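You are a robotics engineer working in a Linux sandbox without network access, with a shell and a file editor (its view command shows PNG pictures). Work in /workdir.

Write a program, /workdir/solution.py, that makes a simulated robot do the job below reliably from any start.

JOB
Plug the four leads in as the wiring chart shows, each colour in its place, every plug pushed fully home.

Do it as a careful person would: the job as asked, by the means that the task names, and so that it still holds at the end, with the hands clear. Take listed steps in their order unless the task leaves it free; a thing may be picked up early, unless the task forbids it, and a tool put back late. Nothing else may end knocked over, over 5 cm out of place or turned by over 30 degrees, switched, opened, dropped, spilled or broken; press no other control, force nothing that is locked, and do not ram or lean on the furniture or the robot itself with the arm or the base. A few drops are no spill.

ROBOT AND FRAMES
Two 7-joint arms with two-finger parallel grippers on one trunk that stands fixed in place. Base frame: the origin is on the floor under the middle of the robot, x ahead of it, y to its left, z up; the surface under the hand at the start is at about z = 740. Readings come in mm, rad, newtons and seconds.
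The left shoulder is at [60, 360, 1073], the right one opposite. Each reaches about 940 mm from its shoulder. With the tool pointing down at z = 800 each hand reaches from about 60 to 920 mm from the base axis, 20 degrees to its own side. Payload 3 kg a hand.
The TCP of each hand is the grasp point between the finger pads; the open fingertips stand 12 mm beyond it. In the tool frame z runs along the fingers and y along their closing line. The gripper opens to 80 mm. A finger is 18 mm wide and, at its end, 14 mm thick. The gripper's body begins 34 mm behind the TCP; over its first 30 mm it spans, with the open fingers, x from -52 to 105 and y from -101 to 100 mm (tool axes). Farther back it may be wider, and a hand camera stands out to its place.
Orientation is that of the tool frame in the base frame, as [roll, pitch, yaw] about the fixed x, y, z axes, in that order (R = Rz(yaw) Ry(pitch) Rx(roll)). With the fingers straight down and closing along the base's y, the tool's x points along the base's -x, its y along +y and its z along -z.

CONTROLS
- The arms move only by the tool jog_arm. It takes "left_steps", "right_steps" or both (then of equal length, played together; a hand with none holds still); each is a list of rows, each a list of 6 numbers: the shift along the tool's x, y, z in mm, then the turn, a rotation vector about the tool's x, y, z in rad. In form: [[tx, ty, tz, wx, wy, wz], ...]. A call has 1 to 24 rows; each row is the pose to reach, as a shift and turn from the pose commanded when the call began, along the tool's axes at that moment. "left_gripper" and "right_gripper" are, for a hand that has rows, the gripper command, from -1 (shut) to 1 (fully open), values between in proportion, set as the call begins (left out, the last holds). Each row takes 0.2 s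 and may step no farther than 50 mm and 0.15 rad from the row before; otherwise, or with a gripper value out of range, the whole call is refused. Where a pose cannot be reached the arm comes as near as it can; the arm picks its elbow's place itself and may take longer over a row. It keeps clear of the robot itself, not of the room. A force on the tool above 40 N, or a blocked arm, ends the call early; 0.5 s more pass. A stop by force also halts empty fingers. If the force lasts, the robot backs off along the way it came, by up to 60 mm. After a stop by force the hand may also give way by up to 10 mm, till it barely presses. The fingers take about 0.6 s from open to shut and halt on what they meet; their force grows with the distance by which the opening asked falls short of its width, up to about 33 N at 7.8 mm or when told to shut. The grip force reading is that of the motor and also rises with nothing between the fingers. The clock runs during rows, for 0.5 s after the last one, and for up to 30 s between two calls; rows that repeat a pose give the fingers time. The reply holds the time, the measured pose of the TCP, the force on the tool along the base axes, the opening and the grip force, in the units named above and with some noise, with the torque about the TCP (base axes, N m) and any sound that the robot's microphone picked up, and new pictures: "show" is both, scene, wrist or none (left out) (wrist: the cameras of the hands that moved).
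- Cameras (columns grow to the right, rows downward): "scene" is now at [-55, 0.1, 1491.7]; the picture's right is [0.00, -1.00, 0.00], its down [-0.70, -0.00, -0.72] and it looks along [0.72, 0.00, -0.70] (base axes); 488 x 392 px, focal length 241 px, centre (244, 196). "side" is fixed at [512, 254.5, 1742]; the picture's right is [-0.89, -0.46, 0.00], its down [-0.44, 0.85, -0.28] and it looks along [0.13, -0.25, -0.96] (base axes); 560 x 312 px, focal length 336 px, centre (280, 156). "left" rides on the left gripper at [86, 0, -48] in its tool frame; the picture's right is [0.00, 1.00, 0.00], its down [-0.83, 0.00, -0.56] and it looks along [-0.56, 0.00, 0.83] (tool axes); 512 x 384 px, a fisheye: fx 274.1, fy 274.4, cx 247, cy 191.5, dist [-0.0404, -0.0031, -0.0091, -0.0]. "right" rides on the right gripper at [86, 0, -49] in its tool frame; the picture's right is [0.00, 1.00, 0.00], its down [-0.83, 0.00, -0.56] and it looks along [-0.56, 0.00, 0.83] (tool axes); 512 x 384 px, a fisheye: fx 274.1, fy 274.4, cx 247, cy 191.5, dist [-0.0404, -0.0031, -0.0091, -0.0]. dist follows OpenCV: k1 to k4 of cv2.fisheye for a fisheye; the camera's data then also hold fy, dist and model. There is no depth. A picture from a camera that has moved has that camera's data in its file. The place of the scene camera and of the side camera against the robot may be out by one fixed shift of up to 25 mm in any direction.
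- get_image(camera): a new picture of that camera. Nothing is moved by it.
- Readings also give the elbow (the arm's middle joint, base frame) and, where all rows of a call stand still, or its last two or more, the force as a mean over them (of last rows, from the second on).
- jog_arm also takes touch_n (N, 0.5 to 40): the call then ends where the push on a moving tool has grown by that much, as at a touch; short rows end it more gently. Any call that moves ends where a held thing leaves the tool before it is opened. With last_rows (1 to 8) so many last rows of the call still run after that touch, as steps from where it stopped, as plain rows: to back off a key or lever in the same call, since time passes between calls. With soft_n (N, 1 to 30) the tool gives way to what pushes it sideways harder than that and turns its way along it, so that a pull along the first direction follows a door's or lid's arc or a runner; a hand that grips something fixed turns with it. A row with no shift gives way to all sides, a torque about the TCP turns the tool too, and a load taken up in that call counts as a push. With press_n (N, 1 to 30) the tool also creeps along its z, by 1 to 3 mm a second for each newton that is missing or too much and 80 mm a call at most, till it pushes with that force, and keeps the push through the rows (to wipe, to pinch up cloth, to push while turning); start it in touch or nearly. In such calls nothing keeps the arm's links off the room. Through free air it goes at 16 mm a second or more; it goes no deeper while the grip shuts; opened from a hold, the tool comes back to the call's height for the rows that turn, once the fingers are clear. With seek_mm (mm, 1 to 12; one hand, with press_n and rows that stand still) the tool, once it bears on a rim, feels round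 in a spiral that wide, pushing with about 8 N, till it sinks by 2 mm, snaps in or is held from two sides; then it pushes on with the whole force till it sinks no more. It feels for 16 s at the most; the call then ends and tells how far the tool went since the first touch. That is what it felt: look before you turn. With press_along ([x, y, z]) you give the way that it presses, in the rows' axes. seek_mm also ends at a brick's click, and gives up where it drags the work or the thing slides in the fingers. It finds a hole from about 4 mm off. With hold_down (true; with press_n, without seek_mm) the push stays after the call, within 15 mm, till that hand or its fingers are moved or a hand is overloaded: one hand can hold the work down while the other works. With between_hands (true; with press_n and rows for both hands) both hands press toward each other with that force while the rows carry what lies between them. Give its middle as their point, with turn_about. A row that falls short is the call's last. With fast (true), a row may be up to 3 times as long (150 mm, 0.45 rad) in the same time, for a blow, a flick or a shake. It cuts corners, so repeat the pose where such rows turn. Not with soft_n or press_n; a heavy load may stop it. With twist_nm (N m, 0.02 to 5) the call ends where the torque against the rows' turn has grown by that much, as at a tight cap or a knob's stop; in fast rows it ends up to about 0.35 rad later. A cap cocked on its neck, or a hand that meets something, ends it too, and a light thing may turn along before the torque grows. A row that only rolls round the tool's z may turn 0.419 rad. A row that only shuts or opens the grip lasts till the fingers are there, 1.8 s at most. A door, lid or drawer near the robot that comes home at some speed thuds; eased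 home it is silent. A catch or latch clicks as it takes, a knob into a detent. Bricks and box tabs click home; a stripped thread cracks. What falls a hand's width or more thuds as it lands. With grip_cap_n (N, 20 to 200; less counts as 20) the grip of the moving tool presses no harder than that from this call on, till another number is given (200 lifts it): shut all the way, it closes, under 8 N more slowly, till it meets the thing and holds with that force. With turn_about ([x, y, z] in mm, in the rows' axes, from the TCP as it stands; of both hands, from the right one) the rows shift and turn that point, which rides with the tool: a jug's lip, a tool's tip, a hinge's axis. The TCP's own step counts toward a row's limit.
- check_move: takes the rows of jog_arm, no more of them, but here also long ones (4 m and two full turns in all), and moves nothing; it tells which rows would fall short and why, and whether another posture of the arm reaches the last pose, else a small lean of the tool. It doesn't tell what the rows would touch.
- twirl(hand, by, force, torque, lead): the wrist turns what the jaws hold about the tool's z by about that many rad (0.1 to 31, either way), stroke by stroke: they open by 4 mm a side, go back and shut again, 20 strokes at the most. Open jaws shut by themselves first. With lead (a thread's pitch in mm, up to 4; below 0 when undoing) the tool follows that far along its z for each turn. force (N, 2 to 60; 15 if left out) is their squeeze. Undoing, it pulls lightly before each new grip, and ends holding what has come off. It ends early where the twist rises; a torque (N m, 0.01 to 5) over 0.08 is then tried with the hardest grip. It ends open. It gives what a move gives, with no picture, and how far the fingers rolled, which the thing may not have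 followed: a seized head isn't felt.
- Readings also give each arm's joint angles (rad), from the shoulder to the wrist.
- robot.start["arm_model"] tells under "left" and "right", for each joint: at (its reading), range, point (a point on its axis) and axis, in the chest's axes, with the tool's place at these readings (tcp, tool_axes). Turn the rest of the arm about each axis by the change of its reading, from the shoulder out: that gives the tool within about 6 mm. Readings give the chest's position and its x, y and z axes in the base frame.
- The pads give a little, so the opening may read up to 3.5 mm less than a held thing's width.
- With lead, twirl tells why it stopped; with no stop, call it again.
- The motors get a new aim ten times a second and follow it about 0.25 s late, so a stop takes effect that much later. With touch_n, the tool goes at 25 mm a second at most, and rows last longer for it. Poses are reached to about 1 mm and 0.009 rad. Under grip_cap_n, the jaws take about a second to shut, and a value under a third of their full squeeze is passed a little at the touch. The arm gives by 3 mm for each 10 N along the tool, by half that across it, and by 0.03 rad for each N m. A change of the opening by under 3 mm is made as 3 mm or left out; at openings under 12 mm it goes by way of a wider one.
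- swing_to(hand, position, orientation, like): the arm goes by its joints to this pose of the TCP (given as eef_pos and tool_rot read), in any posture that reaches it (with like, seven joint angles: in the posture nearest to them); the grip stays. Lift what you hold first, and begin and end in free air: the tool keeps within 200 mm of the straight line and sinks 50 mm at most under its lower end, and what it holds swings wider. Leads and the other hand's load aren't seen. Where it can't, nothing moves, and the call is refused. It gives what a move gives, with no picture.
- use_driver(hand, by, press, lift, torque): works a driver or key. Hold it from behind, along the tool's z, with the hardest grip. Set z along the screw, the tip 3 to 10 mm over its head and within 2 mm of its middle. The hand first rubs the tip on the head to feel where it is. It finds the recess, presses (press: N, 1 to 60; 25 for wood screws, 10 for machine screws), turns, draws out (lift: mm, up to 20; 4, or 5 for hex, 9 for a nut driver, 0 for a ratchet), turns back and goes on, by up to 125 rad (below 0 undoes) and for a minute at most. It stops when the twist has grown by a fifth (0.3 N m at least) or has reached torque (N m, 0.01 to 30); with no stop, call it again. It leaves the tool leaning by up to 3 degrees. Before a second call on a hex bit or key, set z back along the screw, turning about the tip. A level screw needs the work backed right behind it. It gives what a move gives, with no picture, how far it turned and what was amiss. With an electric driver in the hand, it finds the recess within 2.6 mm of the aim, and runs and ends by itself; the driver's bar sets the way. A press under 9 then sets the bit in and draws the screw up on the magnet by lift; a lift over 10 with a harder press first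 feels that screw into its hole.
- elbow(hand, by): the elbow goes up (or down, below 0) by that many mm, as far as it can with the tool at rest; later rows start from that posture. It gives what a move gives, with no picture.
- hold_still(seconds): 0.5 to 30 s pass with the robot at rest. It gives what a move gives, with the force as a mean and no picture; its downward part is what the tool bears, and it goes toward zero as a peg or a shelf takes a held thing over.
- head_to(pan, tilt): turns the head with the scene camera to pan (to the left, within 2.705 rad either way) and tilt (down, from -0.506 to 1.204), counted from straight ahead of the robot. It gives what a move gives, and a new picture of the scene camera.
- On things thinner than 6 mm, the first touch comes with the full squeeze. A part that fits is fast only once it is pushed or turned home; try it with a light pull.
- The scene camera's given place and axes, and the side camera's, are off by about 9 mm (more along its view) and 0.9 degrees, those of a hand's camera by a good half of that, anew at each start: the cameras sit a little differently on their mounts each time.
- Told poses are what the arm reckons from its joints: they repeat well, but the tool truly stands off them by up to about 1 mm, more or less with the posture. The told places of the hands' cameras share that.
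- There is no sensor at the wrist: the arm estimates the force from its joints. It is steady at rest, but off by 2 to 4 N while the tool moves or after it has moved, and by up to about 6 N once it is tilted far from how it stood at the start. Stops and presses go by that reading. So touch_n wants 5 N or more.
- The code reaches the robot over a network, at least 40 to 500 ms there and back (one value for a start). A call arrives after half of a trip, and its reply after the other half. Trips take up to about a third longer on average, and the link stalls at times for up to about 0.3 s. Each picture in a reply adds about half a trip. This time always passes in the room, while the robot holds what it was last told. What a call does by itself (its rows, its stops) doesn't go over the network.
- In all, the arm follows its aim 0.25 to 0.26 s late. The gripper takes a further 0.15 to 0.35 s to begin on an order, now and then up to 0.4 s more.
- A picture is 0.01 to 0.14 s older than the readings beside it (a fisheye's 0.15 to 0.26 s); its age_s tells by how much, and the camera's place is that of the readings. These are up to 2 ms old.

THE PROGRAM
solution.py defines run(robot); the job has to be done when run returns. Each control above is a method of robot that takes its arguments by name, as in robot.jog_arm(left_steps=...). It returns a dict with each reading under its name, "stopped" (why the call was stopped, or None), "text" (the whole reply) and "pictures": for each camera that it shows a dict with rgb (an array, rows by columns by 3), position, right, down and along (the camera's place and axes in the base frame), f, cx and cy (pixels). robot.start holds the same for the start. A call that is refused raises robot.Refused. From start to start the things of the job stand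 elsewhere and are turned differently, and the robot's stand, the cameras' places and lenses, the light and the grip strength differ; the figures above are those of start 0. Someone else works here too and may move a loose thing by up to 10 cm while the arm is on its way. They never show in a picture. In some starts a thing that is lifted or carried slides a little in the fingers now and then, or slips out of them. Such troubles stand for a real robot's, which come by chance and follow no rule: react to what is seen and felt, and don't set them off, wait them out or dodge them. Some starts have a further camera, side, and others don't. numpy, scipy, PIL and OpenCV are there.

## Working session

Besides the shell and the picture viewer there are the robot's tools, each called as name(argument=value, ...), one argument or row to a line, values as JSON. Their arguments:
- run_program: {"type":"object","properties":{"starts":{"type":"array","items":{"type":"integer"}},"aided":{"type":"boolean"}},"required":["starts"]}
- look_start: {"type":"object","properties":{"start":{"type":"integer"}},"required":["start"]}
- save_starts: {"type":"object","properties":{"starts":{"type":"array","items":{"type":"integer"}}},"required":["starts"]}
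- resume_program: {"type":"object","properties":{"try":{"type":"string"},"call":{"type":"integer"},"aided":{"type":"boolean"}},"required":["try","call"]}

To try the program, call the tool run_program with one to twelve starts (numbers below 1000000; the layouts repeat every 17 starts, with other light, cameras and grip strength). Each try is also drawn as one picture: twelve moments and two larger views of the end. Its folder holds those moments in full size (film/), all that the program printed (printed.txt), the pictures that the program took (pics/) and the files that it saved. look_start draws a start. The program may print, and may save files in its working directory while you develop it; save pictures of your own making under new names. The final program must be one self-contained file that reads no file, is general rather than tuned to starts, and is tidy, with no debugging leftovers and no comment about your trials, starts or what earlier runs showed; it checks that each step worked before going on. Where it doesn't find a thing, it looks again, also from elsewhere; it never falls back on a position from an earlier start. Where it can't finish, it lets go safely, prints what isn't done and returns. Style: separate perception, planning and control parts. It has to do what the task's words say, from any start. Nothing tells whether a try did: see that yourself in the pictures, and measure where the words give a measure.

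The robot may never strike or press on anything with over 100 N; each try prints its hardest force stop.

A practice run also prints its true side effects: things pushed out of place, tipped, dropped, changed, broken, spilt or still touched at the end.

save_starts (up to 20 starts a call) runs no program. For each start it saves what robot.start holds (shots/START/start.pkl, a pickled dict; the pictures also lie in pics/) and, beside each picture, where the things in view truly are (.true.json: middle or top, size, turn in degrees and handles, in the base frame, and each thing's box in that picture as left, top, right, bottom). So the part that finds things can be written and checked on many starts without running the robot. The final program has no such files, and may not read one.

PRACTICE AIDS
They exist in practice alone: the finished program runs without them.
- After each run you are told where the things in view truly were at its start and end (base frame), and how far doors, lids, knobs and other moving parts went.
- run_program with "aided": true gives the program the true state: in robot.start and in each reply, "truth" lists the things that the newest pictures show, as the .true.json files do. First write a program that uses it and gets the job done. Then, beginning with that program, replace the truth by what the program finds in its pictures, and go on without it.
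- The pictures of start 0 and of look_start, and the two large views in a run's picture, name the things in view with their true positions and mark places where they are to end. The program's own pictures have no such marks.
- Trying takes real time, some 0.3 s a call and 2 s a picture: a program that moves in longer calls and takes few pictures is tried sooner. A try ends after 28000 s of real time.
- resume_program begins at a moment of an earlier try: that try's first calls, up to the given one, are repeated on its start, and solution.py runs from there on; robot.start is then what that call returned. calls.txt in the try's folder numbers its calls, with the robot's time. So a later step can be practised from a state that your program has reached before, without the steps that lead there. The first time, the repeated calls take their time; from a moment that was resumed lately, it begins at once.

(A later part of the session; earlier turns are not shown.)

```bash
cd /workdir && cat parts/p4_plan.py
```

```text
# ---- Picking a plug up and bringing it to its socket, or to a better place

OPENING = 30.0                      # of the fingers, to take a plug and to let it go
CARRY_Z = TABLE_Z + 365.0           # of the TCP when a whole lead hangs from the hand
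CORD_SPAN = 235.0                   # how far apart the boots of one lead may be taken


@dataclass(frozen=True)
class Grip:
    """A way to take a lying plug: the hand leans toward the pin, or away from it. It may come
    askew, for the closing fingers turn the plug straight."""
    lean: float = LEAN
    skew: float = 0.0
    camera_ahead: bool = True

    @property
    def opening(self):
        return OPENING + 44.0 * abs(self.skew)

    def straight(self):
        return replace(self, skew=0.0)

    def pose(self, plug):
        """The pose at which the fingers touch the table on both sides of the barrel."""
        height = 12.0 * np.cos(self.lean) + 9.0 * abs(np.sin(self.lean))
        axes = tool_axes(yaw_of(plug.axis) + self.skew, self.lean, self.camera_ahead)
        height = max(TABLE_Z + height, plug.middle[2] - 7.0)
        return Pose(at_height(plug.point(GRIP_PLACE * self.lean / LEAN), height), axes)

    def hold(self):
        """The plug in the tool frame, once it is gripped."""
        plug = Plug(LYING_Z * UP, level(0.0))
        return plug.in_tool(self.straight().pose(plug))


# The grips that may be used, best first.
PLUGGING_GRIPS = sorted((Grip(lean, skew) for lean in (LEAN, 0.65, 0.52) for skew in (0.0, 0.25, -0.25, 0.5, -0.5)),
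                        key=lambda grip: LEAN - grip.lean + 0.4 * abs(grip.skew))
MOVING_GRIPS = [Grip(lean, skew, ahead) for skew in (0.0, 0.4, -0.4)
                for lean, ahead in ((-0.3, False), (0.3, True), (-0.3, True), (0.3, False), (-LEAN, False), (LEAN, True))]


@dataclass
class Plan:
    """What a hand does with one plug; its poses, by name, all lie on the route."""
    colour: str
    plug: Plug
    grip: Grip
    poses: dict
    socket: tuple = None            # None if the plug is only laid elsewhere
    route: Route = None

    @property
    def hand(self):
        return self.route.hand


def nearer_first(point):
    return HANDS if point[1] > 0 else HANDS[::-1]


def standing_pose(hold, tip, yaw):
    """The pose, leaning toward yaw, at which the held plug stands upright on this point."""
    axes = tool_axes(yaw, np.arctan2(hold.axis[0], hold.axis[2]))
    return Pose(tip - axes @ hold.point(PIN_END), axes)


def picking_poses(plug, grip, lift):
    pose = grip.pose(plug)
    return {"look": pose.shifted(75.0 * UP - 25.0 * pose.axes[:, 2]), "above": pose.shifted(40.0 * UP),
            "grip": pose, "lifted": pose.shifted(lift * UP)}


def raised_pose(plug, grip):
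    """The whole lead hangs from the hand."""
    return Pose(at_height(plug.point(-40.0), CARRY_Z), grip.pose(plug).axes)


def halfway_pose(start, end, hand):
    """The middle of a turn; a roll of the wrist goes the way round that this arm allows."""
    halfway = start.toward(end, 0.5).shifted(20.0 * UP)
    roll = rotation_vector(start.axes.T @ end.axes)
    if np.linalg.norm(roll) > 2.2 and roll[2] * SIDE[hand] > 0:
        halfway.axes = halfway.axes @ rotation(np.pi * unit(roll))
    return halfway


def seating_poses(place, yaw, hold):
    seat = standing_pose(hold, place - PIN_DEPTH * UP, yaw)
    return {"hover": seat.shifted((PIN_DEPTH + 8.0) * UP), "seat": seat}


def nearing_poses(place, yaw, start, hand):
    """For a lead's second plug; the camera sees the socket beyond it."""
    near = Pose(place + 60.0 * UP, tool_axes(yaw, LEAN))
    sight = near.shifted(70.0 * UP - 65.0 * level(yaw))
    return {"halfway": halfway_pose(start, sight, hand), "sight": sight,
            "nearer": near.shifted(50.0 * UP - 57.0 * level(yaw)), "nearest": near.shifted(30.0 * UP - 49.0 * level(yaw))}


def landing_poses(place, yaw, outward, back):
    """For a lead's first plug: the hanging one is set down on the way in, so that it trails
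    behind the hand and stays away from the box."""
    near = Pose(place + 60.0 * UP, tool_axes(yaw, LEAN))
    carried = Pose(at_height(place + back * outward, CARRY_Z - 30.0), near.axes)
    return {"carried": carried, "lowered": carried.shifted(-75.0 * UP), "sight": near.shifted(135.0 * outward + 75.0 * UP),
            "nearer": near.shifted(123.0 * outward + 45.0 * UP), "nearest": near.shifted(111.0 * outward + 15.0 * UP)}


def laying_poses(laid, grip, lift):
    rest = grip.straight().pose(laid)
    return {"over": rest.shifted(lift * UP), "rest": rest}


class Planner:
    """Chooses hand, grip and way for what is to be done with a plug."""
    GOOD_COST = 4.0

    def __init__(self, bench, models):
        self.bench, self.models = bench, models
        self.daring = 0.0           # from 0 to 1: how much of the usual gaps may be given up
        self.failures = Counter()   # by (colour, grip, hand)
        self.laid = []              # the (colour, place) of every plug that has been moved

    def hand_room(self, poses, socket=None, opening=OPENING):
        return hand_room(poses, self.bench.blocks(socket), opening) + 4.0 * self.daring

    def clutter(self, colour, but=None):
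        """Points of the other leads, and of this lead's plugs but one, on the table."""
        points = [points for other, points in self.bench.cords.items() if other != colour]
        points += [[plug.point(along) for along in range(-27, 50, 3)]
                   for plugs in self.bench.loose.values() for plug in plugs if plug is not but]
        return np.vstack([np.zeros((4, 3)), *points])

    def finger_room(self, colour, plug, grip=Grip()):
        """The gap between the clutter and the patch of table that the fingers sweep."""
        patch = Block(plug.point(-2.0), (9.0, grip.opening / 2 + 14.0, 50.0), yaw_of(plug.axis) + grip.skew)
        return np.sort(patch.distance(self.clutter(colour, plug)))[3]

    def can_grip(self, colour, plug, grip, slack=0.0):
        """Whether the fingers and the hand have room for this grip."""
        return (self.finger_room(colour, plug, grip) + 2.0 * slack > 3.0 - 14.0 * self.daring
                and self.hand_room([grip.pose(plug)], None, grip.opening) + slack > 0)

    def box_room(self, points):
        return np.min([block.distance(points) for device in self.bench.devices.values()
                       for block in device.blocks()])

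    def on_table(self, point):
        """Whether the point is in the part of the table that lies before the boxes."""
        origins = np.array([device.origin for device in self.bench.devices.values()])
        return (point[0] > self.bench.middle()[0] - 400.0
                and origins[:, 1].min() - 130.0 < point[1] < origins[:, 1].max() + 130.0)

    def within_cord(self, colour, plug):
        """Whether the plug can be here without pulling at the lead's end that is plugged in."""
        return all(np.linalg.norm(anchor.point(BOOT_END) - plug.point(BOOT_END)) < CORD_SPAN
                   for anchor in self.bench.anchors(colour))

    def routes(self, hand, poses, anchors=(0,), socket=None):
        """This arm's ways through the poses, best first."""
        if self.hand_room(subdivided(poses, 25.0, 0.2), socket) < 0:
            return []
        routes = [route for anchor in anchors
                  for route in self.models[hand].routes(poses, self.bench.blocks(socket), anchor, 10.0 * self.daring)]
        return sorted(routes, key=lambda route: route.cost)

    def routed(self, plan, hand):
        """The plan with this arm's best route, or None. While a whole lead hangs from the hand,
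        the arm is free to change its posture."""
        poses = list(plan.poses.values())
        if "carried" in plan.poses:
            split = list(plan.poses).index("carried")
            seconds = self.routes(hand, poses[split:], [len(poses) - split - 1], plan.socket)
            firsts = self.routes(hand, poses[:split], [1]) if seconds else []
            route = self.models[hand].bridged(firsts, seconds, self.bench.blocks())
        else:
            route = next(iter(self.routes(hand, poses, [1, len(poses) - 1], plan.socket)), None)
        return replace(plan, route=route) if route else None

    def best(self, candidates):
        """Of pairs of a plan and a hand, the first that is good, or else the best."""
        plans = []
        for plan, hand in candidates:
            plan = self.routed(plan, hand)
            if plan is not None:
                plans.append(plan)
                if plan.route.cost < self.GOOD_COST or len(plans) > 4:
                    break
        return min(plans, key=lambda plan: plan.route.cost, default=None)

    def pickings(self, colour, plug, grips, hands):
        """The pairs of a grip and a hand with which the plug can be taken, best first."""
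        for grip, hand in itertools.product(grips, hands):
            if (self.failures[colour, grip, hand] < 2 and self.can_grip(colour, plug, grip)
                    and self.routes(hand, list(picking_poses(plug, grip, 50.0).values()))):
                yield grip, hand

    def plugging_yaws(self, socket, liked, hold):
        """The ways that the hand may lean at this socket, best first."""
        seat, rated = self.bench.place(socket) - PIN_DEPTH * UP, []
        for yaw in np.linspace(-0.9, 0.9, 13):
            room = self.hand_room([standing_pose(hold, seat, yaw)], socket)
            if room > 0:
                rated.append((abs(yaw - liked) - 0.05 * min(room, 8.0), yaw))
        return [yaw for _, yaw in sorted(rated)]

    def entering(self, plan, hold, posture, miss):
        """The plan's ending, from this posture on and for the plug as it sits in the fingers; or
        None. The pin is aimed so far beyond the socket."""
        model, liked, rated = self.models[plan.hand], yaw_of(plan.poses["seat"].axes[:, 2]), []
        for yaw in self.plugging_yaws(plan.socket, liked, hold)[:7]:
            poses = seating_poses(self.bench.place(plan.socket) + miss * level(yaw), yaw, hold)
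            routes = model.routes([model.pose_at(posture), *poses.values()], self.bench.blocks(plan.socket), 0, 20.0, posture)
            rated += [(route.cost + 6.0 * abs(yaw - liked), replace(plan, poses=poses, route=route)) for route in routes]
        return min(rated, key=lambda pair: pair[0], default=(0.0, None))[1]

    def trails(self, colour, socket):
        """Directions out from the socket along which the lead's other plug may be drawn, best first."""
        place = at_height(self.bench.place(socket), LYING_Z)
        clutter = np.vstack([np.zeros((1, 3)), *[points for other, points in self.bench.cords.items() if other != colour]])

        def worth(outward):
            room = np.mean([min(flat_distance(clutter, place + way * outward).min(), 40.0) for way in (100, 130, 160, 200)])
            return 0.5 * room + self.box_room(place + 110.0 * outward)

        return sorted((level(np.pi + swerve) for swerve in (0.0, 0.25, -0.25, 0.5, -0.5)), key=worth, reverse=True)

    def hands_for(self, colour, plug):
        """The hands that may stand this plug upright. The half roll of the wrist swings a hanging
        lead to the hand's inner side; unless its cord curls that way, it ends toward the boxes."""
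        if self.bench.anchors(colour) or self.daring > 0.5:
            return nearer_first(plug.middle)
        curl = ((self.bench.cords[colour] - plug.middle) @ Grip().pose(plug).axes[:, 1]).sum()
        return ("right",) if curl > 0 else ("left",)

    def plugging(self, colour, plug, socket, hands):
        """A plan that puts this plug into this socket, or None."""
        place, first = self.bench.place(socket), not self.bench.anchors(colour)

        def candidates(grip, hand):
            start = picking_poses(plug, grip, 100.0)
            liked = -SIDE[hand] * (0.6 if first else 0.15)
            for yaw in self.plugging_yaws(socket, liked, grip.hold())[:7:1 if first else 2]:
                ending = seating_poses(place, yaw, grip.hold())
                if not self.routes(hand, list(ending.values()), socket=socket):
                    continue
                if first:
                    ways = [{"raised": raised_pose(plug, grip)} | landing_poses(place, yaw, outward, back)
                            for outward in self.trails(colour, socket)[:2] for back in (270.0, 220.0)]
                else:
                    ways = [nearing_poses(place, yaw, start["lifted"], hand)]
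                for way in ways:
                    yield Plan(colour, plug, grip, start | way | ending, socket), hand

        pickings = itertools.islice(self.pickings(colour, plug, PLUGGING_GRIPS, hands), 8)
        return self.best(pair for picking in pickings for pair in candidates(*picking))

    def resting_places(self, colour, plug):
        """Plugs laid on free table, from where they are likely to be plugged in well."""
        bench, anchors = self.bench, self.bench.anchors(colour)
        clutter = self.clutter(colour, plug)
        middle = np.mean([bench.place(end) for end in bench.open_ends(colour)], 0)
        rated = []
        for back, left in itertools.product(range(120, 301, 20), range(-210, 211, 30)):
            spot = at_height(middle + [-back, left, 0.0], LYING_Z)
            outward = yaw_of(spot - anchors[0].middle) if anchors else 0.0
            for swerve in (-0.8, -0.4, 0.0, 0.4, 0.8):
                laid = Plug(spot, level(outward + swerve))
                box_room = self.box_room(spot)
                if not (self.on_table(laid.point(-150.0)) and self.within_cord(colour, laid)
                        and box_room > (140.0 if anchors else 90.0)):
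                    continue
                span = min(model.span(Grip().pose(laid)) for model in self.models.values())
                room = min(flat_distance(clutter, laid.point(along)).min() for along in (-60.0, -15.0, 15.0, 40.0))
                worth = (min(room, 50.0) - 0.1 * abs(spot[1] - 0.7 * middle[1]) - 20.0 * abs(swerve)
                         + (0.5 if anchors else -0.05) * box_room - 500.0 * max(span - 0.9, 0.0)
                         - 25.0 * sum(own == colour and flat_distance(place, spot) < 60.0 for own, place in self.laid))
                if room > 12.0:
                    rated.append((worth, laid))
        return [laid for _, laid in sorted(rated, key=lambda pair: -pair[0])]

    def moving(self, colour, plug):
        """A plan that lays this plug where a plan for plugging it in exists, or None."""
        ends, anchored = self.bench.open_ends(colour), bool(self.bench.anchors(colour))
        grips = list(itertools.islice(self.pickings(colour, plug, MOVING_GRIPS, nearer_first(plug.middle)), 5))
        for laid in self.resting_places(colour, plug)[:45:3] if grips else []:

            def candidates():
                for grip, hand in grips:
                    poses = picking_poses(plug, grip, 30.0)
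                    if not anchored:
                        over = Pose(at_height(laid.point(-120.0), CARRY_Z), grip.straight().pose(laid).axes)
                        poses |= {"raised": raised_pose(plug, grip), "carried": over, "lowered": over.shifted(-60.0 * UP)}
                    yield Plan(colour, plug, grip, poses | laying_poses(laid, grip, 30.0)), hand

            plan = self.best(candidates())
            if plan is not None and any(self.plugging(colour, laid, end, self.hands_for(colour, plug)) for end in ends):
                return plan
        return None

    def reseating(self, socket):
        """A plan that grips the plug which stands in this socket, to push it home; or None."""
        place, hold = self.bench.place(socket), Grip().hold()
        plug = Plug(self.bench.seated(socket).point(-self.bench.proud[socket]), -UP)

        def candidates():
            for yaw, hand in itertools.product(self.plugging_yaws(socket, 0.0, hold), HANDS):
                grip = standing_pose(hold, plug.point(PIN_END), yaw)
                poses = {"look": grip.shifted(-70.0 * grip.axes[:, 2]), "grip": grip,
                         "seat": seating_poses(place, yaw, hold)["seat"]}
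                yield Plan(self.bench.colour_of(socket), plug, Grip(), poses, socket), hand

        self.daring = 0.5
        return self.best(candidates())

    def order(self):
        """The unfinished leads: first those begun, then those with a clear table before their sockets."""
        def urgency(colour):
            front = np.mean([self.bench.place(end) for end in self.bench.wiring[colour]], 0) - 140.0 * level(0.0)
            points = [points for other, points in self.bench.cords.items() if other != colour]
            return len(self.bench.open_ends(colour)), (flat_distance(np.vstack([np.zeros(3), *points]), front) < 130.0).sum()
        return sorted(self.bench.unfinished(), key=urgency)

    def next_step(self, colour, daring):
        """The best thing to do next with a plug of this lead that has room for the fingers."""
        self.daring = daring
        plugs = sorted(self.bench.loose.get(colour, []), key=lambda plug: -self.finger_room(colour, plug))
        plans = []
        for socket, plug in itertools.product(self.bench.open_ends(colour), plugs):
            plans.append(self.plugging(colour, plug, socket, self.hands_for(colour, plug)))
            if plans[-1] is not None and plans[-1].route.cost < self.GOOD_COST:
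                break
        plans = [plan for plan in plans if plan is not None and plan.route.cost < 3 * self.GOOD_COST]
        best = min(plans, key=lambda plan: plan.route.cost, default=None)
        may_trail = self.bench.anchors(colour) and all(own != colour for own, _ in self.laid)
        if best is None or may_trail and best.route.cost > self.GOOD_COST:
            return next(filter(None, (self.moving(colour, plug) for plug in plugs)), best)
        return best
```

```bash
cd /workdir && cat parts/p5_rig.py parts/p6_scout.py
```

```text
# ======================================================================================
# Control
# ======================================================================================

class Setback(Exception):
    """A step did not work out; the job goes on from a fresh look."""


class Refusal(Setback):
    """The robot refused a call and did not move."""


class Unseen(Setback):
    """A box was not seen in its place."""

    def __init__(self, name):
        super().__init__(f"{name} is not where it was")
        self.name = name


class Rig:
    """Moves the robot, takes pictures and keeps the latest readings."""
    GIVE = 0.4                      # mm by which the tool stays behind its aim for each newton

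    def __init__(self, robot):
        self.robot = robot
        self.reading = robot.start
        self.snaps = 0              # how many have been heard so far
        self.models = {hand: ArmModel(robot.start, hand) for hand in HANDS}
        self.aims = {hand: self.pose(hand) for hand in HANDS}       # the poses last commanded
        self.cameras = {hand: Camera(robot.start["pictures"][hand], self.pose(hand)) for hand in HANDS}

    def pose(self, hand):
        return Pose(np.array(self.reading[f"{hand}_eef_pos"]),
                    Rotation.from_euler("xyz", self.reading[f"{hand}_tool_rot"]).as_matrix())

    def posture(self, hand):
        return np.array(self.reading[f"{hand}_joint angles"])

    def width(self, hand):
        return self.reading[f"{hand}_width"]

    def force(self, hand):
        return np.array(self.reading[f"{hand}_contact_force"])

    def _call(self, control, **arguments):
        try:
            self.reading = getattr(self.robot, control)(**arguments)
        except self.robot.Refused as refusal:
            raise Refusal(f"{control} was refused: {refusal}") from refusal
        self.snaps += "snap" in self.reading["text"]
        return self.reading

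    def _rows(self, hand, rows, **options):
        return self._call("jog_arm", **{f"{hand}_steps": np.asarray(rows, float).tolist()}, **options)

    def wait(self, seconds):
        self._call("hold_still", seconds=seconds)

    def look(self, hand):
        picture = self.robot.get_image(camera=hand)["pictures"][hand]
        return View(picture, self.cameras[hand], self.pose(hand), self.width(hand))

    def grip(self, hand, opening):
        if abs(self.width(hand) - opening) > 2.0:
            self._rows(hand, np.zeros((1, 6)), **{f"{hand}_gripper": float(opening / 40.0 - 1.0)})

    def line(self, hand, goal, step=20.0, **options):
        """A straight move in steps of at most so many mm, as far as it gets."""
        here = self.aims[hand]
        count = min(here.steps_to(goal, step, 0.12), max(24, here.steps_to(goal, 48.0, 0.14)))
        whole = np.r_[here.to_tool(goal.position), rotation_vector(here.axes.T @ goal.axes)]
        reply = self._rows(hand, np.outer(np.arange(1, count + 1) / count, whole), **options)
        self.aims[hand] = self.pose(hand) if reply["stopped"] else goal
        return reply

    def press(self, hand, rows, force, along, **options):
        """Plays the rows while the tool presses along this direction of its own."""
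        reply = self._rows(hand, rows, press_n=force, press_along=along.tolist(), **options)
        pose = self.pose(hand)
        self.aims[hand] = pose if reply["stopped"] else pose.shifted(self.GIVE * force * pose.axes @ along)
        return reply

    def jog(self, hand, goal, step=20.0):
        """A straight move through free air."""
        if not self.line(hand, goal, step)["stopped"] and self.pose(hand).steps_to(goal, 3.5, 0.03) > 1:
            self.aims[hand] = self.pose(hand)
            self.line(hand, goal, step)
        self._confirm(hand, goal)

    def swing(self, hand, goal, posture):
        """A move by the joints."""
        angles = Rotation.from_matrix(goal.axes).as_euler("xyz")
        self._call("swing_to", hand=hand, position=goal.position.tolist(),
                   orientation=angles.tolist(), like=posture.tolist())
        self.aims[hand] = self.pose(hand) if self.reading["stopped"] else goal
        self._confirm(hand, goal)

    def _confirm(self, hand, goal):
        if self.reading["stopped"]:
            raise Setback(self.reading["stopped"])
        if self.pose(hand).steps_to(goal, 8.0, 0.06) > 1:
            self.aims[hand] = self.pose(hand)
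            raise Setback(f"the {hand} hand fell short of its goal")

    def follow(self, route, until):
        """Goes along the route, up to the given pose of it, in moves that hardly leave it."""
        hand, last = route.hand, route.index(until)
        at = route.nearest(self.pose(hand), last)
        while at < last:
            end = self.models[hand].stride(route, at, last)
            try:
                self.swing(hand, route.poses[end], route.postures[end])
            except Refusal:
                for pose in route.poses[at + 1:end + 1]:
                    self.jog(hand, pose)
            at = end

    def travel(self, route, blocks, cords):
        """Goes through free air to the beginning of the route."""
        hand, model = route.hand, self.models[route.hand]
        for refused in range(6):
            ways = model.transits(self.posture(hand), route.postures[0], blocks, cords, self.width(hand))
            way = next(itertools.islice(ways, refused, None), None)
            if way is None:
                break
            with suppress(Refusal):
                for posture in way[:-1]:
                    self.swing(hand, model.pose_at(posture), posture)
                self.swing(hand, route.poses[0], route.postures[0])
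                return
        raise Setback(f"there is no free way for the {hand} arm")


class Scout:
    """Takes the hand cameras around and keeps the bench up to date with what they see."""
    UNSURVEYED = [Block(np.array([950.0, 0.0, TABLE_Z]), (250.0, 600.0, 120.0)),
                  Block(np.array([1080.0, 0.0, TABLE_Z]), (170.0, 600.0, 290.0))]
    # Views of the left hand, mirrored for the right: x, y, distance, yaw, slant, camera ahead.
    SURVEY = ((620, 300, 380, 0.0, 0.2, False), (740, 290, 320, 0.3, 0.5, False), (700, 200, 300, 0.0, 0.0, True),
              (720, 80, 300, -0.8, 0.7, False), (620, 50, 380, 0.0, 0.2, False))
    # Views of the chart: distance, how far to the left of its middle, slant.
    READING = ((460, 0, 1.0), (330, 90, 1.1), (330, -90, 1.1), (340, 110, 1.2), (340, -110, 1.2),
               (350, 0, 1.1), (290, 100, 1.0), (290, -100, 1.0))

    def __init__(self, rig, bench):
        self.rig, self.bench = rig, bench
        self.parked = set()

    def blocks(self):
        return self.bench.blocks() if self.bench.devices else self.UNSURVEYED

    def route_to(self, hand, pose):
        """The arm's best posture for this pose, as a route; or None."""
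        if hand_room([pose], self.blocks(), 80.0) < 10.0:
            return None
        return min(self.rig.models[hand].routes([pose], self.blocks()), default=None,
                   key=lambda route: route.cost + 0.5 * np.linalg.norm(route.postures[0] - self.rig.posture(hand)))

    def park(self, hand):
        if hand not in self.parked:
            self.rig.travel(self.route_to(hand, parked_pose(hand)), self.blocks(), self.bench.cord_blocks())
            self.parked.add(hand)

    def begin(self, route):
        """Brings a hand to the beginning of its route, with the other one out of the way."""
        self.park(HANDS[route.hand == "left"])
        self.parked.discard(route.hand)
        self.rig.travel(route, self.blocks(), self.bench.cord_blocks())

    def view_from(self, pose, hands=HANDS):
        """A picture from this pose by whichever hand gets there best, or None."""
        routes = [route for hand in hands if (route := self.route_to(hand, pose))]
        for route in sorted(routes, key=lambda route: route.cost + 3.0 * (route.hand in self.parked)):
            with suppress(Setback):
                self.begin(route)
                self.rig.grip(route.hand, 80.0)
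                return self.rig.look(route.hand)
        return None

    def survey(self):
        """Finds the boxes and the leads, and reads the chart."""
        bench, wiring = self.bench, None
        for shift in ((0.0, 0.0), (50.0, 60.0), (-40.0, -40.0)):
            views = self.find_devices(*shift)
            wiring = wiring or bench.devices and self.read_chart()
            if wiring and all(name in bench.devices for ends in wiring.values() for name, _ in ends):
                bench.wiring = wiring
                for view in sorted(views, key=lambda view: -view.axes[2, 2]):
                    self.note(view)
                return
        raise Setback("not all boxes were found" if wiring else "the chart could not be read")

    def find_devices(self, ahead, aside):
        """Looks over the table, calibrates the cameras and notes the boxes. Gives the views."""
        views, marks, self.bench.devices = [], [], {}
        for hand, (x, y, distance, yaw, slant, camera_ahead) in itertools.product(HANDS[::-1], self.SURVEY):
            target = np.array([x + ahead, SIDE[hand] * (y + aside), DECK_Z])
            view = self.view_from(viewing_pose(target, distance, SIDE[hand] * yaw, slant, camera_ahead), [hand])
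            if view is not None:
                if view.camera.cast is None:
                    view.camera.cast = table_cast(view, target - 60.0 * level(0.0))
                views.append(view)
                marks += find_marks(view, np.array([770.0 + ahead, target[1], 0.0]), 640.0, BOX_YAWS)
        groups = group_marks(marks)
        if groups:
            calibrate(groups)
        self.bench.devices = {device_name(views, device): device for device in assemble_devices(groups)}
        return views

    def read_chart(self):
        """The two sockets of each colour, as the chart behind the boxes has them; or None."""
        middle, fields = at_height(self.bench.middle() + 230.0 * level(0.0), TABLE_Z + 155.0), {}
        for distance, left, slant in self.READING:
            view = self.view_from(viewing_pose(middle - left * CHART_RIGHT, distance, 0.0, slant))
            bars = chart_bars(view, middle) if view is not None else {}
            if len(bars) == len(COLOURS):
                middle = np.mean(list(bars.values()), 0) + 25.0 * CHART_UP
                fields |= chart_fields(view, bars)
            if len(set(fields.values())) == 2 * len(COLOURS):
                return {colour: (fields[colour, -1], fields[colour, 1]) for colour in COLOURS}
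        return None

    def note(self, view):
        note_leads(self.bench, view, self.bench.unfinished())

    def search(self, colour):
        """Looks for the loose plugs of a lead, first where they are likely and then all over the table."""
        bench = self.bench
        targets = [anchor.middle - 110.0 * level(0.0) for anchor in bench.anchors(colour)]
        targets += [np.median(bench.cords[colour], 0)] if len(bench.cords[colour]) else []
        looks = list(itertools.product(targets, (0.0, 0.7, -0.7)))
        looks += [(bench.middle() + [-back, left, 0.0], 0.0) for back in (150.0, 330.0) for left in (390, 130, -130, -390)]
        for target, yaw in looks:
            view = self.view_from(viewing_pose(at_height(target, TABLE_Z), 300.0, yaw, 0.35))
            if view is not None:
                note_devices(bench, view, target, 0.0)
                self.note(view)
                if bench.loose[colour]:
                    return True
        return False

    def locate(self, name):
        """Looks for a box around the place where it was last seen."""
        for yaw, slant in ((0.0, 0.4), (0.6, 0.6), (-0.6, 0.6)):
            origin = self.bench.devices[name].origin
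            view = self.view_from(viewing_pose(origin, 300.0, yaw, slant))
            if view is not None and any(socket[0] == name for socket in note_devices(self.bench, view, origin, 1.0)):
                return

    def inspect(self, colour):
        """Looks whether the plugs of a lead still stand in their sockets, and are home."""
        bench = self.bench
        heights = {socket: [] for socket in bench.wiring[colour] if socket in bench.plugged}
        for yaw in (0.0, 0.5, -0.5):
            doubtful = [socket for socket, seen in heights.items() if min(seen, default=np.inf) > PROUD]
            if not doubtful:
                break
            middle = np.mean([bench.seated(socket).middle for socket in doubtful], 0)
            view = self.view_from(viewing_pose(middle, 240.0, yaw, 0.95))
            if view is not None:
                note_devices(bench, view, middle, 0.0)
                for socket in doubtful:
                    height = seated_height(bench, view, socket)
                    heights[socket] += [height] if height is not None else []
        for socket, seen in heights.items():
            if not seen:
                bench.plugged.discard(socket)
                bench.proud.pop(socket, None)
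            elif min(seen) > PROUD:
                bench.proud[socket] = np.median(seen)
```

```bash
cd /workdir && cat parts/p7_job.py
```

```text
class Handler:
    """Carries out one plan: takes the plug up and plugs it in, or lays it elsewhere."""
    PUSH = 25.0                     # N
    # Shifts of the hand for looking at a plug: toward the camera's side, sideways, up.
    PEEKS = ((0, 0, 0), (-35, 55, 35), (45, 0, 60), (-35, -55, 35), (-70, 0, 90))

    def __init__(self, rig, scout, planner, plan):
        self.rig, self.scout, self.planner, self.bench = rig, scout, planner, planner.bench
        self.plan, self.hand, self.colour = plan, plan.hand, plan.colour
        self.hold = plan.grip.hold()
        self.snaps = rig.snaps

    def run(self):
        key = self.colour, self.plan.grip, self.hand
        self.planner.failures[key] += 1
        pose = self.aim()
        self.planner.failures[key] += 1
        try:
            self.pick(pose)
            self.carry()
            if self.plan.socket:
                self.plug_in()
            else:
                self.set_down(self.plan.poses["rest"])
                self.planner.laid.append((self.colour, self.plan.poses["rest"].position))
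        except Setback:
            self.put_back()
            raise
        self.planner.failures.clear()

    def holds_plug(self, askew=False):
        return -3.0 < self.rig.width(self.hand) - 2 * BARREL_RADIUS < (8.0 if askew else 1.5)

    def socket_shift(self):
        """How far the socket has been found to lie from where it was planned."""
        planned = self.plan.grip.hold().in_base(self.plan.poses["seat"]).middle
        return at_height(self.bench.place(self.plan.socket) - planned, 0.0)

    def sightings(self):
        """Looks at the plug from around the route's beginning, where the hand's shadow may hide
        it, until it has been seen twice. Gives pairs of the plug and the eye."""
        look, known, seen = self.plan.poses["look"], self.plan.plug, []
        for shift in self.PEEKS:
            pose = look.shifted(rotation(yaw_of(look.axes[:, 0]) * UP) @ shift)
            if len(seen) < 2 and self.planner.routes(self.hand, [look, pose]):
                if any(shift):
                    self.rig.line(self.hand, pose, step=30.0)
                view, old = self.rig.look(self.hand), self.bench.loose[self.colour]
                note_devices(self.bench, view, known.middle, 0.0)
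                self.scout.note(view)
                seen += [(plug, view.position) for plug in self.bench.loose[self.colour]
                         if not any(plug is other for other in old) and plug.is_like(known)][:1]
        return seen

    def aim(self):
        """Brings the open hand over the plug, and gives the pose at which to grip it."""
        plan, loose = self.plan, self.bench.loose
        self.scout.begin(plan.route)
        self.rig.grip(self.hand, 80.0)
        seen = self.sightings()
        plug = placed_in_height(seen) if seen else None
        loose[self.colour] = [other for other in loose[self.colour] if not other.is_like(plan.plug)] + [plug] * bool(plug)
        if plug is None:
            raise Setback(f"the {self.colour} plug has been moved")
        if plan.socket and np.linalg.norm(self.socket_shift()) > 15.0:
            raise Setback(f"{plan.socket[0]} has been moved")
        if not self.planner.can_grip(self.colour, plug, plan.grip, slack=2.0):
            raise Setback(f"the {self.colour} plug lies otherwise than was thought")
        pose = plan.grip.pose(plug)
        self.rig.jog(self.hand, plan.poses["look"], step=30.0)
        self.rig.grip(self.hand, plan.grip.opening)
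        self.rig.jog(self.hand, pose.shifted(40.0 * UP))
        return pose

    def pick(self, pose):
        rig, hand = self.rig, self.hand
        self.touch_down(pose)
        rig.grip(hand, 0.0)
        self.bench.loose[self.colour] = []
        if not self.holds_plug(askew=True):
            raise Setback(f"the fingers missed the {self.colour} plug")
        if self.holds_plug() and self.plan.socket and not self.bench.anchors(self.colour):
            gauge_camera(rig.look(hand), self.colour, self.hold)
        rig.jog(hand, self.plan.poses["lifted"])

    def touch_down(self, pose):
        """Lowers the hand to this pose, or until the fingers touch the table."""
        self.rig.jog(self.hand, pose.shifted(20.0 * UP))
        self.rig.line(self.hand, pose.shifted(-2.0 * UP), step=2.0, touch_n=6.0)

    def carry(self):
        for name, pose in self.plan.poses.items():
            if name in ("raised", "carried", "lowered", "sight", "over"):
                self.bench.cords[self.colour] = at_height(pose.position, LYING_Z)[None]
                self.rig.follow(self.plan.route, pose)
                if name == "carried":
                    self.rig.wait(1.5)          # for the hanging end to swing less
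                if not self.holds_plug(askew=True):
                    raise Setback(f"the {self.colour} plug has slipped from the fingers")

    def set_down(self, pose):
        self.touch_down(pose)
        self.rig.grip(self.hand, OPENING)
        self.rig.jog(self.hand, pose.shifted(50.0 * UP))
        self.bench.cords[self.colour] = at_height(pose.position, LYING_Z)[None]

    def put_back(self):
        """After a setback: lays what is still held where it came from, and withdraws."""
        if 2.0 < self.rig.width(self.hand) < OPENING - 5.0:
            with suppress(Setback):
                self.rig.follow(self.plan.route.reversed(), self.plan.poses["above"])
                self.set_down(self.plan.poses["grip"])
                return
        self.let_go()

    def let_go(self):
        self.rig.grip(self.hand, OPENING)
        here = self.rig.pose(self.hand)
        self.rig.line(self.hand, here.shifted(-70.0 * here.axes[:, 2]))

    def look_at_socket(self, views, trust):
        """Adds a picture of the held plug. Tells whether it shows the socket's box."""
        if not self.holds_plug():
            raise Setback(f"the {self.colour} plug has slipped from the fingers")
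        views.append(self.rig.look(self.hand))
        seen = note_devices(self.bench, views[-1], self.bench.place(self.plan.socket), trust)
        return any(name == self.plan.socket[0] for name, _ in seen)

    def sight(self):
        """Finds where the socket is and how the plug sits in the fingers."""
        poses, views = self.plan.poses, []
        for shift in ((0, 0, 0), (-20, 35, 15), (-20, -35, 15), (-40, 0, 50)):
            self.rig.jog(self.hand, poses["sight"].shifted(self.socket_shift() + shift))
            if self.look_at_socket(views, 0.4):
                break
        else:
            raise Unseen(self.plan.socket[0])
        if np.linalg.norm(self.socket_shift()) > 25.0:
            raise Setback(f"{self.plan.socket[0]} has been moved")
        for name in ("nearer", "nearest"):
            self.rig.follow(self.plan.route, poses[name])
            self.look_at_socket(views, 0.25)
        hold = held_plug(views[-3:], self.colour, self.plan.grip.hold())
        if hold is None:
            raise Setback(f"the {self.colour} plug does not sit well in the fingers")
        self.hold = hold

    def depth(self):
        """How far the tip of the held plug is below the top of the boxes."""
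        return DECK_Z - self.hold.in_base(self.rig.pose(self.hand)).point(PIN_END)[2]

    def enter(self, miss):
        """Brings the tip of the pin into the socket, aiming so far beyond it. Tells if it is in."""
        rig, hand, socket = self.rig, self.hand, self.plan.socket
        ending = self.planner.entering(self.plan, self.hold, rig.posture(hand), miss)
        if ending is None:
            self.planner.daring = 1.0
            ending = self.planner.entering(self.plan, self.hold, rig.posture(hand), miss)
        if ending is None:
            raise Setback(f"the hand has no room at {' '.join(socket)}")
        rig.follow(ending.route, ending.poses["hover"])
        rig.line(hand, ending.poses["hover"].shifted(-20.0 * UP), step=2.0, touch_n=10.0)
        if self.depth() < 6.0 and not rig.press(hand, np.zeros((1, 6)), 12.0, self.hold.axis, seek_mm=7.0)["stopped"]:
            return False
        return self.depth() > 6.0

    def rock(self, angle, count, force):
        """Pushes the plug in its socket while tilting it to and fro."""
        rows = np.outer(angle * np.sin(np.linspace(0.0, 2 * np.pi, count + 1)[1:]), np.eye(6)[4])
        pivot = self.hold.point(PIN_END - self.depth() / 2)
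        self.rig.press(self.hand, rows, force, self.hold.axis, turn_about=pivot.tolist())

    def push(self):
        seat = self.rig.pose(self.hand).shifted((self.depth() - PIN_DEPTH - 9.0) * UP)
        self.rig.line(self.hand, seat, step=2.0, touch_n=self.PUSH + 3.0)

    def push_home(self):
        """Pushes, and frees the plug if it binds. Tells whether it was heard to snap in."""
        self.push()
        for angle in (0.0, 0.08, 0.0, 0.12):
            if self.snapped() or self.depth() > PIN_DEPTH + 3.0:
                break
            if angle:
                self.rock(angle, 24, self.PUSH)
            else:
                self.rig.press(self.hand, np.zeros((1, 6)), self.PUSH, self.hold.axis, seek_mm=3.0)
        if self.snapped() and not self.rig.reading["stopped"]:
            self.rock(0.02, 10, self.PUSH - 4.0)
        return self.snapped()

    def snapped(self):
        return self.rig.snaps > self.snaps

    def lift_out(self):
        """Draws the plug out of its socket. Tells whether it came without a pull."""
        free = self.rig.pose(self.hand).shifted((self.depth() + 12.0) * UP)
        self.rig.line(self.hand, self.rig.pose(self.hand))
        return not self.rig.line(self.hand, free, step=3.0, touch_n=6.0)["stopped"]

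    def plug_in(self):
        socket = self.plan.socket
        for miss in (0.0, -4.0, 4.0):
            self.sight()
            if self.enter(miss) and self.push_home() or not self.lift_out():
                break
        else:
            raise Setback(f"the {self.colour} plug does not go into {' '.join(socket)}")
        if not self.snapped():
            self.push()
            self.bench.proud[socket] = max(PIN_DEPTH - self.depth(), 0.0)
        self.bench.plugged.add(socket)
        self.bench.cords[self.colour] = np.zeros((0, 3))
        self.leave()

    def leave(self):
        """Lets go of the plug in its socket, and looks whether it stands there and is home."""
        self.let_go()
        height = standing_height(self.rig.look(self.hand), self.colour, self.bench.place(self.plan.socket))
        if height is None or height > PROUD:
            self.scout.inspect(self.colour)

    def reseat(self):
        """Takes a new grip on the plug that stands in the socket, and pushes it again."""
        self.scout.begin(self.plan.route)
        self.rig.grip(self.hand, OPENING)
        try:
            self.rig.jog(self.hand, self.plan.poses["grip"], step=8.0)
            self.rig.grip(self.hand, 0.0)
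            if self.holds_plug():
                self.push()
                self.rock(0.04, 16, self.PUSH)
        finally:
            self.leave()


class Job:
    """Goes on with the best step that is open, until all plugs are in and have been looked over."""
    MOST_STEPS = 45

    def __init__(self, robot):
        self.rig = Rig(robot)
        self.bench = Bench()
        self.scout = Scout(self.rig, self.bench)
        self.planner = Planner(self.bench, self.rig.models)
        self.steps = 0
        self.missing = set()        # the colours that have been looked for in vain

    def handler(self, plan):
        return Handler(self.rig, self.scout, self.planner, plan)

    def choose(self):
        for daring, colour in itertools.product((0.0, 0.5, 1.0), self.planner.order()):
            if not self.bench.loose[colour] and colour not in self.missing and not self.scout.search(colour):
                self.missing.add(colour)
            plan = self.planner.next_step(colour, daring)
            if plan is not None:
                return plan
        return None

    def step(self):
        if self.bench.proud:
            socket = next(iter(self.bench.proud))
            plan = self.planner.reseating(socket)
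            del self.bench.proud[socket]
            if plan is not None:
                self.handler(plan).reseat()
        elif (plan := self.choose()) is not None:
            self.handler(plan).run()
        else:
            self.steps += 10
            self.planner.failures.clear()
            self.missing.clear()
            for colour in self.bench.unfinished():
                self.bench.loose[colour] = []
            raise Setback("no plug can be taken")

    def work(self):
        while (self.bench.unfinished() or self.bench.proud) and self.steps < self.MOST_STEPS:
            self.steps += 1
            try:
                self.step()
            except Setback as setback:
                print(f"Setback: {setback}")
                if isinstance(setback, Unseen):
                    self.scout.locate(setback.name)

    def faults(self):
        bench = self.bench
        return ([f"no {colour} plug is in {' '.join(end)}" for colour in bench.wiring for end in bench.open_ends(colour)]
                + [f"the plug in {' '.join(socket)} is not fully home" for socket in bench.proud])

    def run(self):
        try:
            self.scout.survey()
            for _ in range(3):
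                self.work()
                for colour in self.bench.wiring:
                    self.scout.inspect(colour)
                if not self.faults():
                    break
            faults = self.faults()
        except Setback as setback:
            faults = [f"no lead is plugged in, for {setback}"]
        for hand in HANDS:
            with suppress(Setback):
                self.scout.park(hand)
        print("Not done: " + "; ".join(faults) if faults else "All leads are plugged in as the chart shows.")


def run(robot):
    Job(robot).run()
```

```bash
cd /workdir && cat parts/p2c_leads.py && sed -n 110,200p parts/p2b_sockets.py
```

```text
# ---- Leads

# The colours as (log red/green, log blue/green), less those of the table top.
COLOURS = {"YELLOW": (0.22, -1.05), "RED": (1.15, -0.15), "BLUE": (-0.38, 0.55), "GREEN": (-0.8, -0.7)}
LYING_Z = TABLE_Z + BARREL_RADIUS


def chroma(view):
    logs = np.log(blurred(view.rgb.astype(np.float32), 0.8) + 14.0)
    return logs[..., ::2] - logs[..., 1:2]


def table_cast(view, middle):
    """The hue of the table top around this point, as this camera sees it."""
    grid = level_grid(at_height(middle, TABLE_Z), 0.0, 300.0, 300.0, 4.0)
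    return np.median(view.sample(chroma(view), grid)[view.sample(view.clear, grid) > 0.5], 0)


def tint(view, colour):
    """How much of the colour each pixel has: about 1 on a thing of that colour."""
    hue, wanted = chroma(view) - view.camera.cast, np.array(COLOURS[colour], np.float32)
    along, across = hue @ wanted, hue @ np.array([-wanted[1], wanted[0]])
    return np.clip((along - np.abs(across)) / (wanted @ wanted), 0.0, 1.0)


def table_mask(view, blocks):
    """1 where the picture shows what lies on the table, 0 on the hand and the blocks."""
    mask = view.clear.copy()
    shares = np.array(list(itertools.product((-1, -0.5, 0, 0.5, 1), repeat=3)))
    for block in blocks:
        points = block.middle + (shares * (np.array(block.half) + 3.0)) @ rotation(UP * block.yaw).T
        points = points[(unit(points - view.position) @ view.axes[:, 2] > 0.0) & (points[:, 2] > TABLE_Z - 5)]
        if len(points):
            cv2.fillConvexPoly(mask, cv2.convexHull(view.project(points).astype(np.int32)), 0)
    return mask


def lying_plug(view, shade, place):
    """The plug whose barrel lies near this place, and how sure it is which end is its pin."""
    step = 0.5
    for _ in range(3):
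        grid = level_grid(place, 0.0, 64.0, 64.0, step)
        patch = blurred(view.sample(shade, grid), 0.7 / step)
        patch = cv2.morphologyEx(patch, cv2.MORPH_CLOSE, disc(11))      # over the shine
        solid = (patch > 0.5 * np.median(patch[56:73, 56:73])).astype(np.uint8)
        solid = cv2.morphologyEx(solid, cv2.MORPH_OPEN, disc(19))
        parts = cv2.connectedComponents(solid)[1]
        if not parts[64, 64]:
            return None, 0.0
        points = grid[parts == parts[64, 64]]
        place = points.mean(0)
    spread, axes = np.linalg.eigh(np.cov(points[:, :2].T))
    width, length = np.sqrt(12 * spread)
    if not (9.0 < width < 22.0 and 20.0 < length < 42.0):
        return None, 0.0
    plugs = [Plug(place, sign * np.r_[axes[:, 1], 0.0]) for sign in (1, -1)]
    votes = [pin_evidence(view, shade, plug) for plug in plugs]
    return plugs[int(np.argmax(votes))], abs(votes[0] - votes[1])


def pin_evidence(view, shade, plug):
    """Large if the cord leaves the plug behind its black boot and the pin stands out ahead."""
    def strip(image, start, end, half):
        middle = plug.point((start + end) / 2)
        return view.sample(image, level_grid(middle, yaw_of(plug.axis), end - start, 2 * half, 1.0))
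    cord = strip(shade, -46.0, -32.0, 9.0).max(1).mean() / strip(shade, -10.0, 10.0, 3.0).mean()
    boot = strip(view.grey, -25.0, -19.0, 4.0).min(1).mean()
    return min(cord, 0.7) - 0.5 * boot


def note_leads(bench, view, colours):
    """Puts what the picture shows of these leads in the place of what was known of that part
    of the table."""
    step, reach = 2.0, min(500.0, 2.0 * (view.position[2] - LYING_Z))
    mask = table_mask(view, bench.blocks())
    inner = cv2.erode(view.clear, disc(17), borderValue=0) * mask
    grid = level_grid(at_height(view.position, LYING_Z), 0.0, 800.0, 800.0, step)

    def shown(points, image):
        seen = view.sample(image, points) > 0.5
        return seen & (np.linalg.norm(points - view.position, axis=-1) < reach)

    def whole(plug):
        return shown(np.array([[plug.point(-20.0), plug.point(17.0)]]), inner).all()

    for colour in colours:
        shade = tint(view, colour)
        top = view.sample(shade * mask, grid) * shown(grid, mask)
        thick = blurred(top, 5.0 / step)
        peaks = (thick > 0.47) & (thick == cv2.dilate(thick, np.ones((11, 11), np.uint8)))
        fits = [lying_plug(view, shade, place) for place in grid[peaks][np.argsort(-thick[peaks])]]
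        fresh = [plug for plug, sureness in fits if sureness > 0.15 and whole(plug)]
        plugs = []
        for plug in fresh + [plug for plug in bench.loose.get(colour, []) if not whole(plug)]:
            if all(flat_distance(plug.middle, other.middle) > 12.0 for other in plugs):
                plugs.append(plug)
        bench.loose[colour] = plugs[:2]
        points = grid[(top > 0.2) & (top > blurred(top, 6.0 / step) + 0.1)]
        old = bench.cords.get(colour, points[:0])
        bench.cords[colour] = np.vstack([points, old[~shown(old[None], mask)[0]] if len(old) else old])


def placed_in_height(sightings):
    """The plug that has been seen, as if it lay flat, in pairs of a plug and an eye; or None if
    these disagree. Its cord may hold it off the table."""
    (first, _), (last, _) = sightings[0], sightings[-1]
    slopes = [(plug.middle - eye) / (LYING_Z - eye[2]) for plug, eye in (sightings[0], sightings[-1])]
    parting = slopes[0] - slopes[1]
    rise = max((last.middle - first.middle) @ parting / (parting @ parting + 0.003), 0.0)
    middle = first.middle + rise * slopes[0]
    return Plug(middle, first.axis) if rise < 30.0 and flat_distance(middle, last.middle + rise * slopes[1]) < 6.0 else None
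        for label in LABEL_SIZES:
            scores = likeness(image, mark_pattern(label, step)) * shown
            peaks = (scores > least) & (scores == cv2.dilate(scores, np.ones((9, 9), np.uint8)))
            found += [(score, label, yaw, place + MARK_OFFSET * level(yaw))
                      for score, place in zip(scores[peaks], grid[peaks])]
    marks = []
    for score, label, yaw, place in sorted(found, key=lambda hit: -hit[0]):
        if all(flat_distance(place, mark.place) > 40.0 for mark in marks):
            marks.append(Mark(label, view, centre_ring(view, place)[0], yaw, score))
    return marks


def group_marks(marks):
    """The marks that show one and the same socket, socket by socket."""
    groups = []
    for mark in sorted(marks, key=lambda mark: -mark.score):
        same = [group for group in groups if flat_distance(group[0].place, mark.place) < 45.0]
        if not same:
            groups.append([mark])
        elif same[0][0].label == mark.label:
            same[0].append(mark)
    return groups


def calibrate(groups):
    """Corrects the cameras' mounts so that all pictures agree on where the sockets are."""
    cameras = list({id(mark.view.camera): mark.view.camera for group in groups for mark in group}.values())
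    spread = np.array([4.0, 4.0, 8.0, 0.008, 0.008, 0.008])
    count = 6 * len(cameras)

    def misfit(unknowns):
        for camera, mount in zip(cameras, unknowns[:count].reshape(-1, 6)):
            camera.mount = mount * spread
        errors = [mark.view.project(at_height(place, DECK_Z)) - mark.pixel
                  for group, place in zip(groups, unknowns[count:].reshape(-1, 2)) for mark in group]
        return np.r_[2.0 * np.ravel(errors), unknowns[:count]]

    unknowns = np.r_[np.zeros(count), np.ravel([group[0].place[:2] for group in groups])]
    for loss in ("linear", "soft_l1"):
        unknowns = least_squares(misfit, unknowns, loss=loss, f_scale=2.0).x
    misfit(unknowns)


def assemble_devices(groups):
    """The boxes that these sockets make up."""
    sockets = [(group[0].label, np.median([mark.place for mark in group], 0),
                np.mean([mark.yaw for mark in group])) for group in groups]
    devices, spare = [], set(range(len(sockets)))
    for (i, (first, left, yaw)), (j, (second, right, _)) in itertools.permutations(enumerate(sockets), 2):
        for name, kind in KINDS.items():
            beside = flat_distance(left + SOCKET_PITCH * level(yaw - np.pi / 2), right) < 20.0
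            if kind.labels == (first, second) and beside:
                devices.append(Device(name, (left + right) / 2, yaw_of(left - right) - np.pi / 2))
                spare -= {i, j}
    lone = [i for i in spare if (sockets[i][0],) == KINDS["PEDAL"].labels]
    if len(lone) == 1 and any(device.kind == "CONTROL" for device in devices):
        devices.append(Device("PEDAL", *sockets[lone[0]][1:]))
    return devices


def move_device(device, marks):
    """Puts a box where these marks of it are, which come from left to right."""
    if len(marks) == 2:
        device.yaw = yaw_of(marks[0].place - marks[1].place) - np.pi / 2
    elif abs(marks[0].yaw - device.yaw) > 0.1:
        device.yaw = marks[0].yaw
    device.origin = device.origin + marks[0].place - device.socket(marks[0].label)


def note_devices(bench, view, middle, trust):
    """Brings the boxes around this point up to date with the picture. Gives the sockets that
    it shows. A box that has stayed is only drawn toward its sighting, by the share trust."""
    sightings = {}
    for mark in find_marks(view, middle, 380.0, BOX_YAWS):
        alike = [(name, mark.label) for name, device in bench.devices.items() if mark.label in KINDS[device.kind].labels]
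        socket = min(alike, key=lambda socket: flat_distance(bench.place(socket), mark.place))
        blur = 15.0 if socket in bench.plugged else 0.0     # a plug hides the socket's ring
        steep = unit(view.position - mark.place)[2] > 0.3
        if steep and blur <= flat_distance(bench.place(socket), mark.place) < 125.0:
            sightings.setdefault(socket, mark)
    for name, device in bench.devices.items():
        marks = [sightings[name, label] for label in KINDS[device.kind].labels if (name, label) in sightings]
        shifts = [mark.place - device.socket(mark.label) for mark in marks]
        if marks and min(np.linalg.norm(shifts, axis=1)) > 8.0:
            move_device(device, marks)
        elif marks:
            device.origin = device.origin + trust * min(shifts, key=np.linalg.norm)
    return sightings
```

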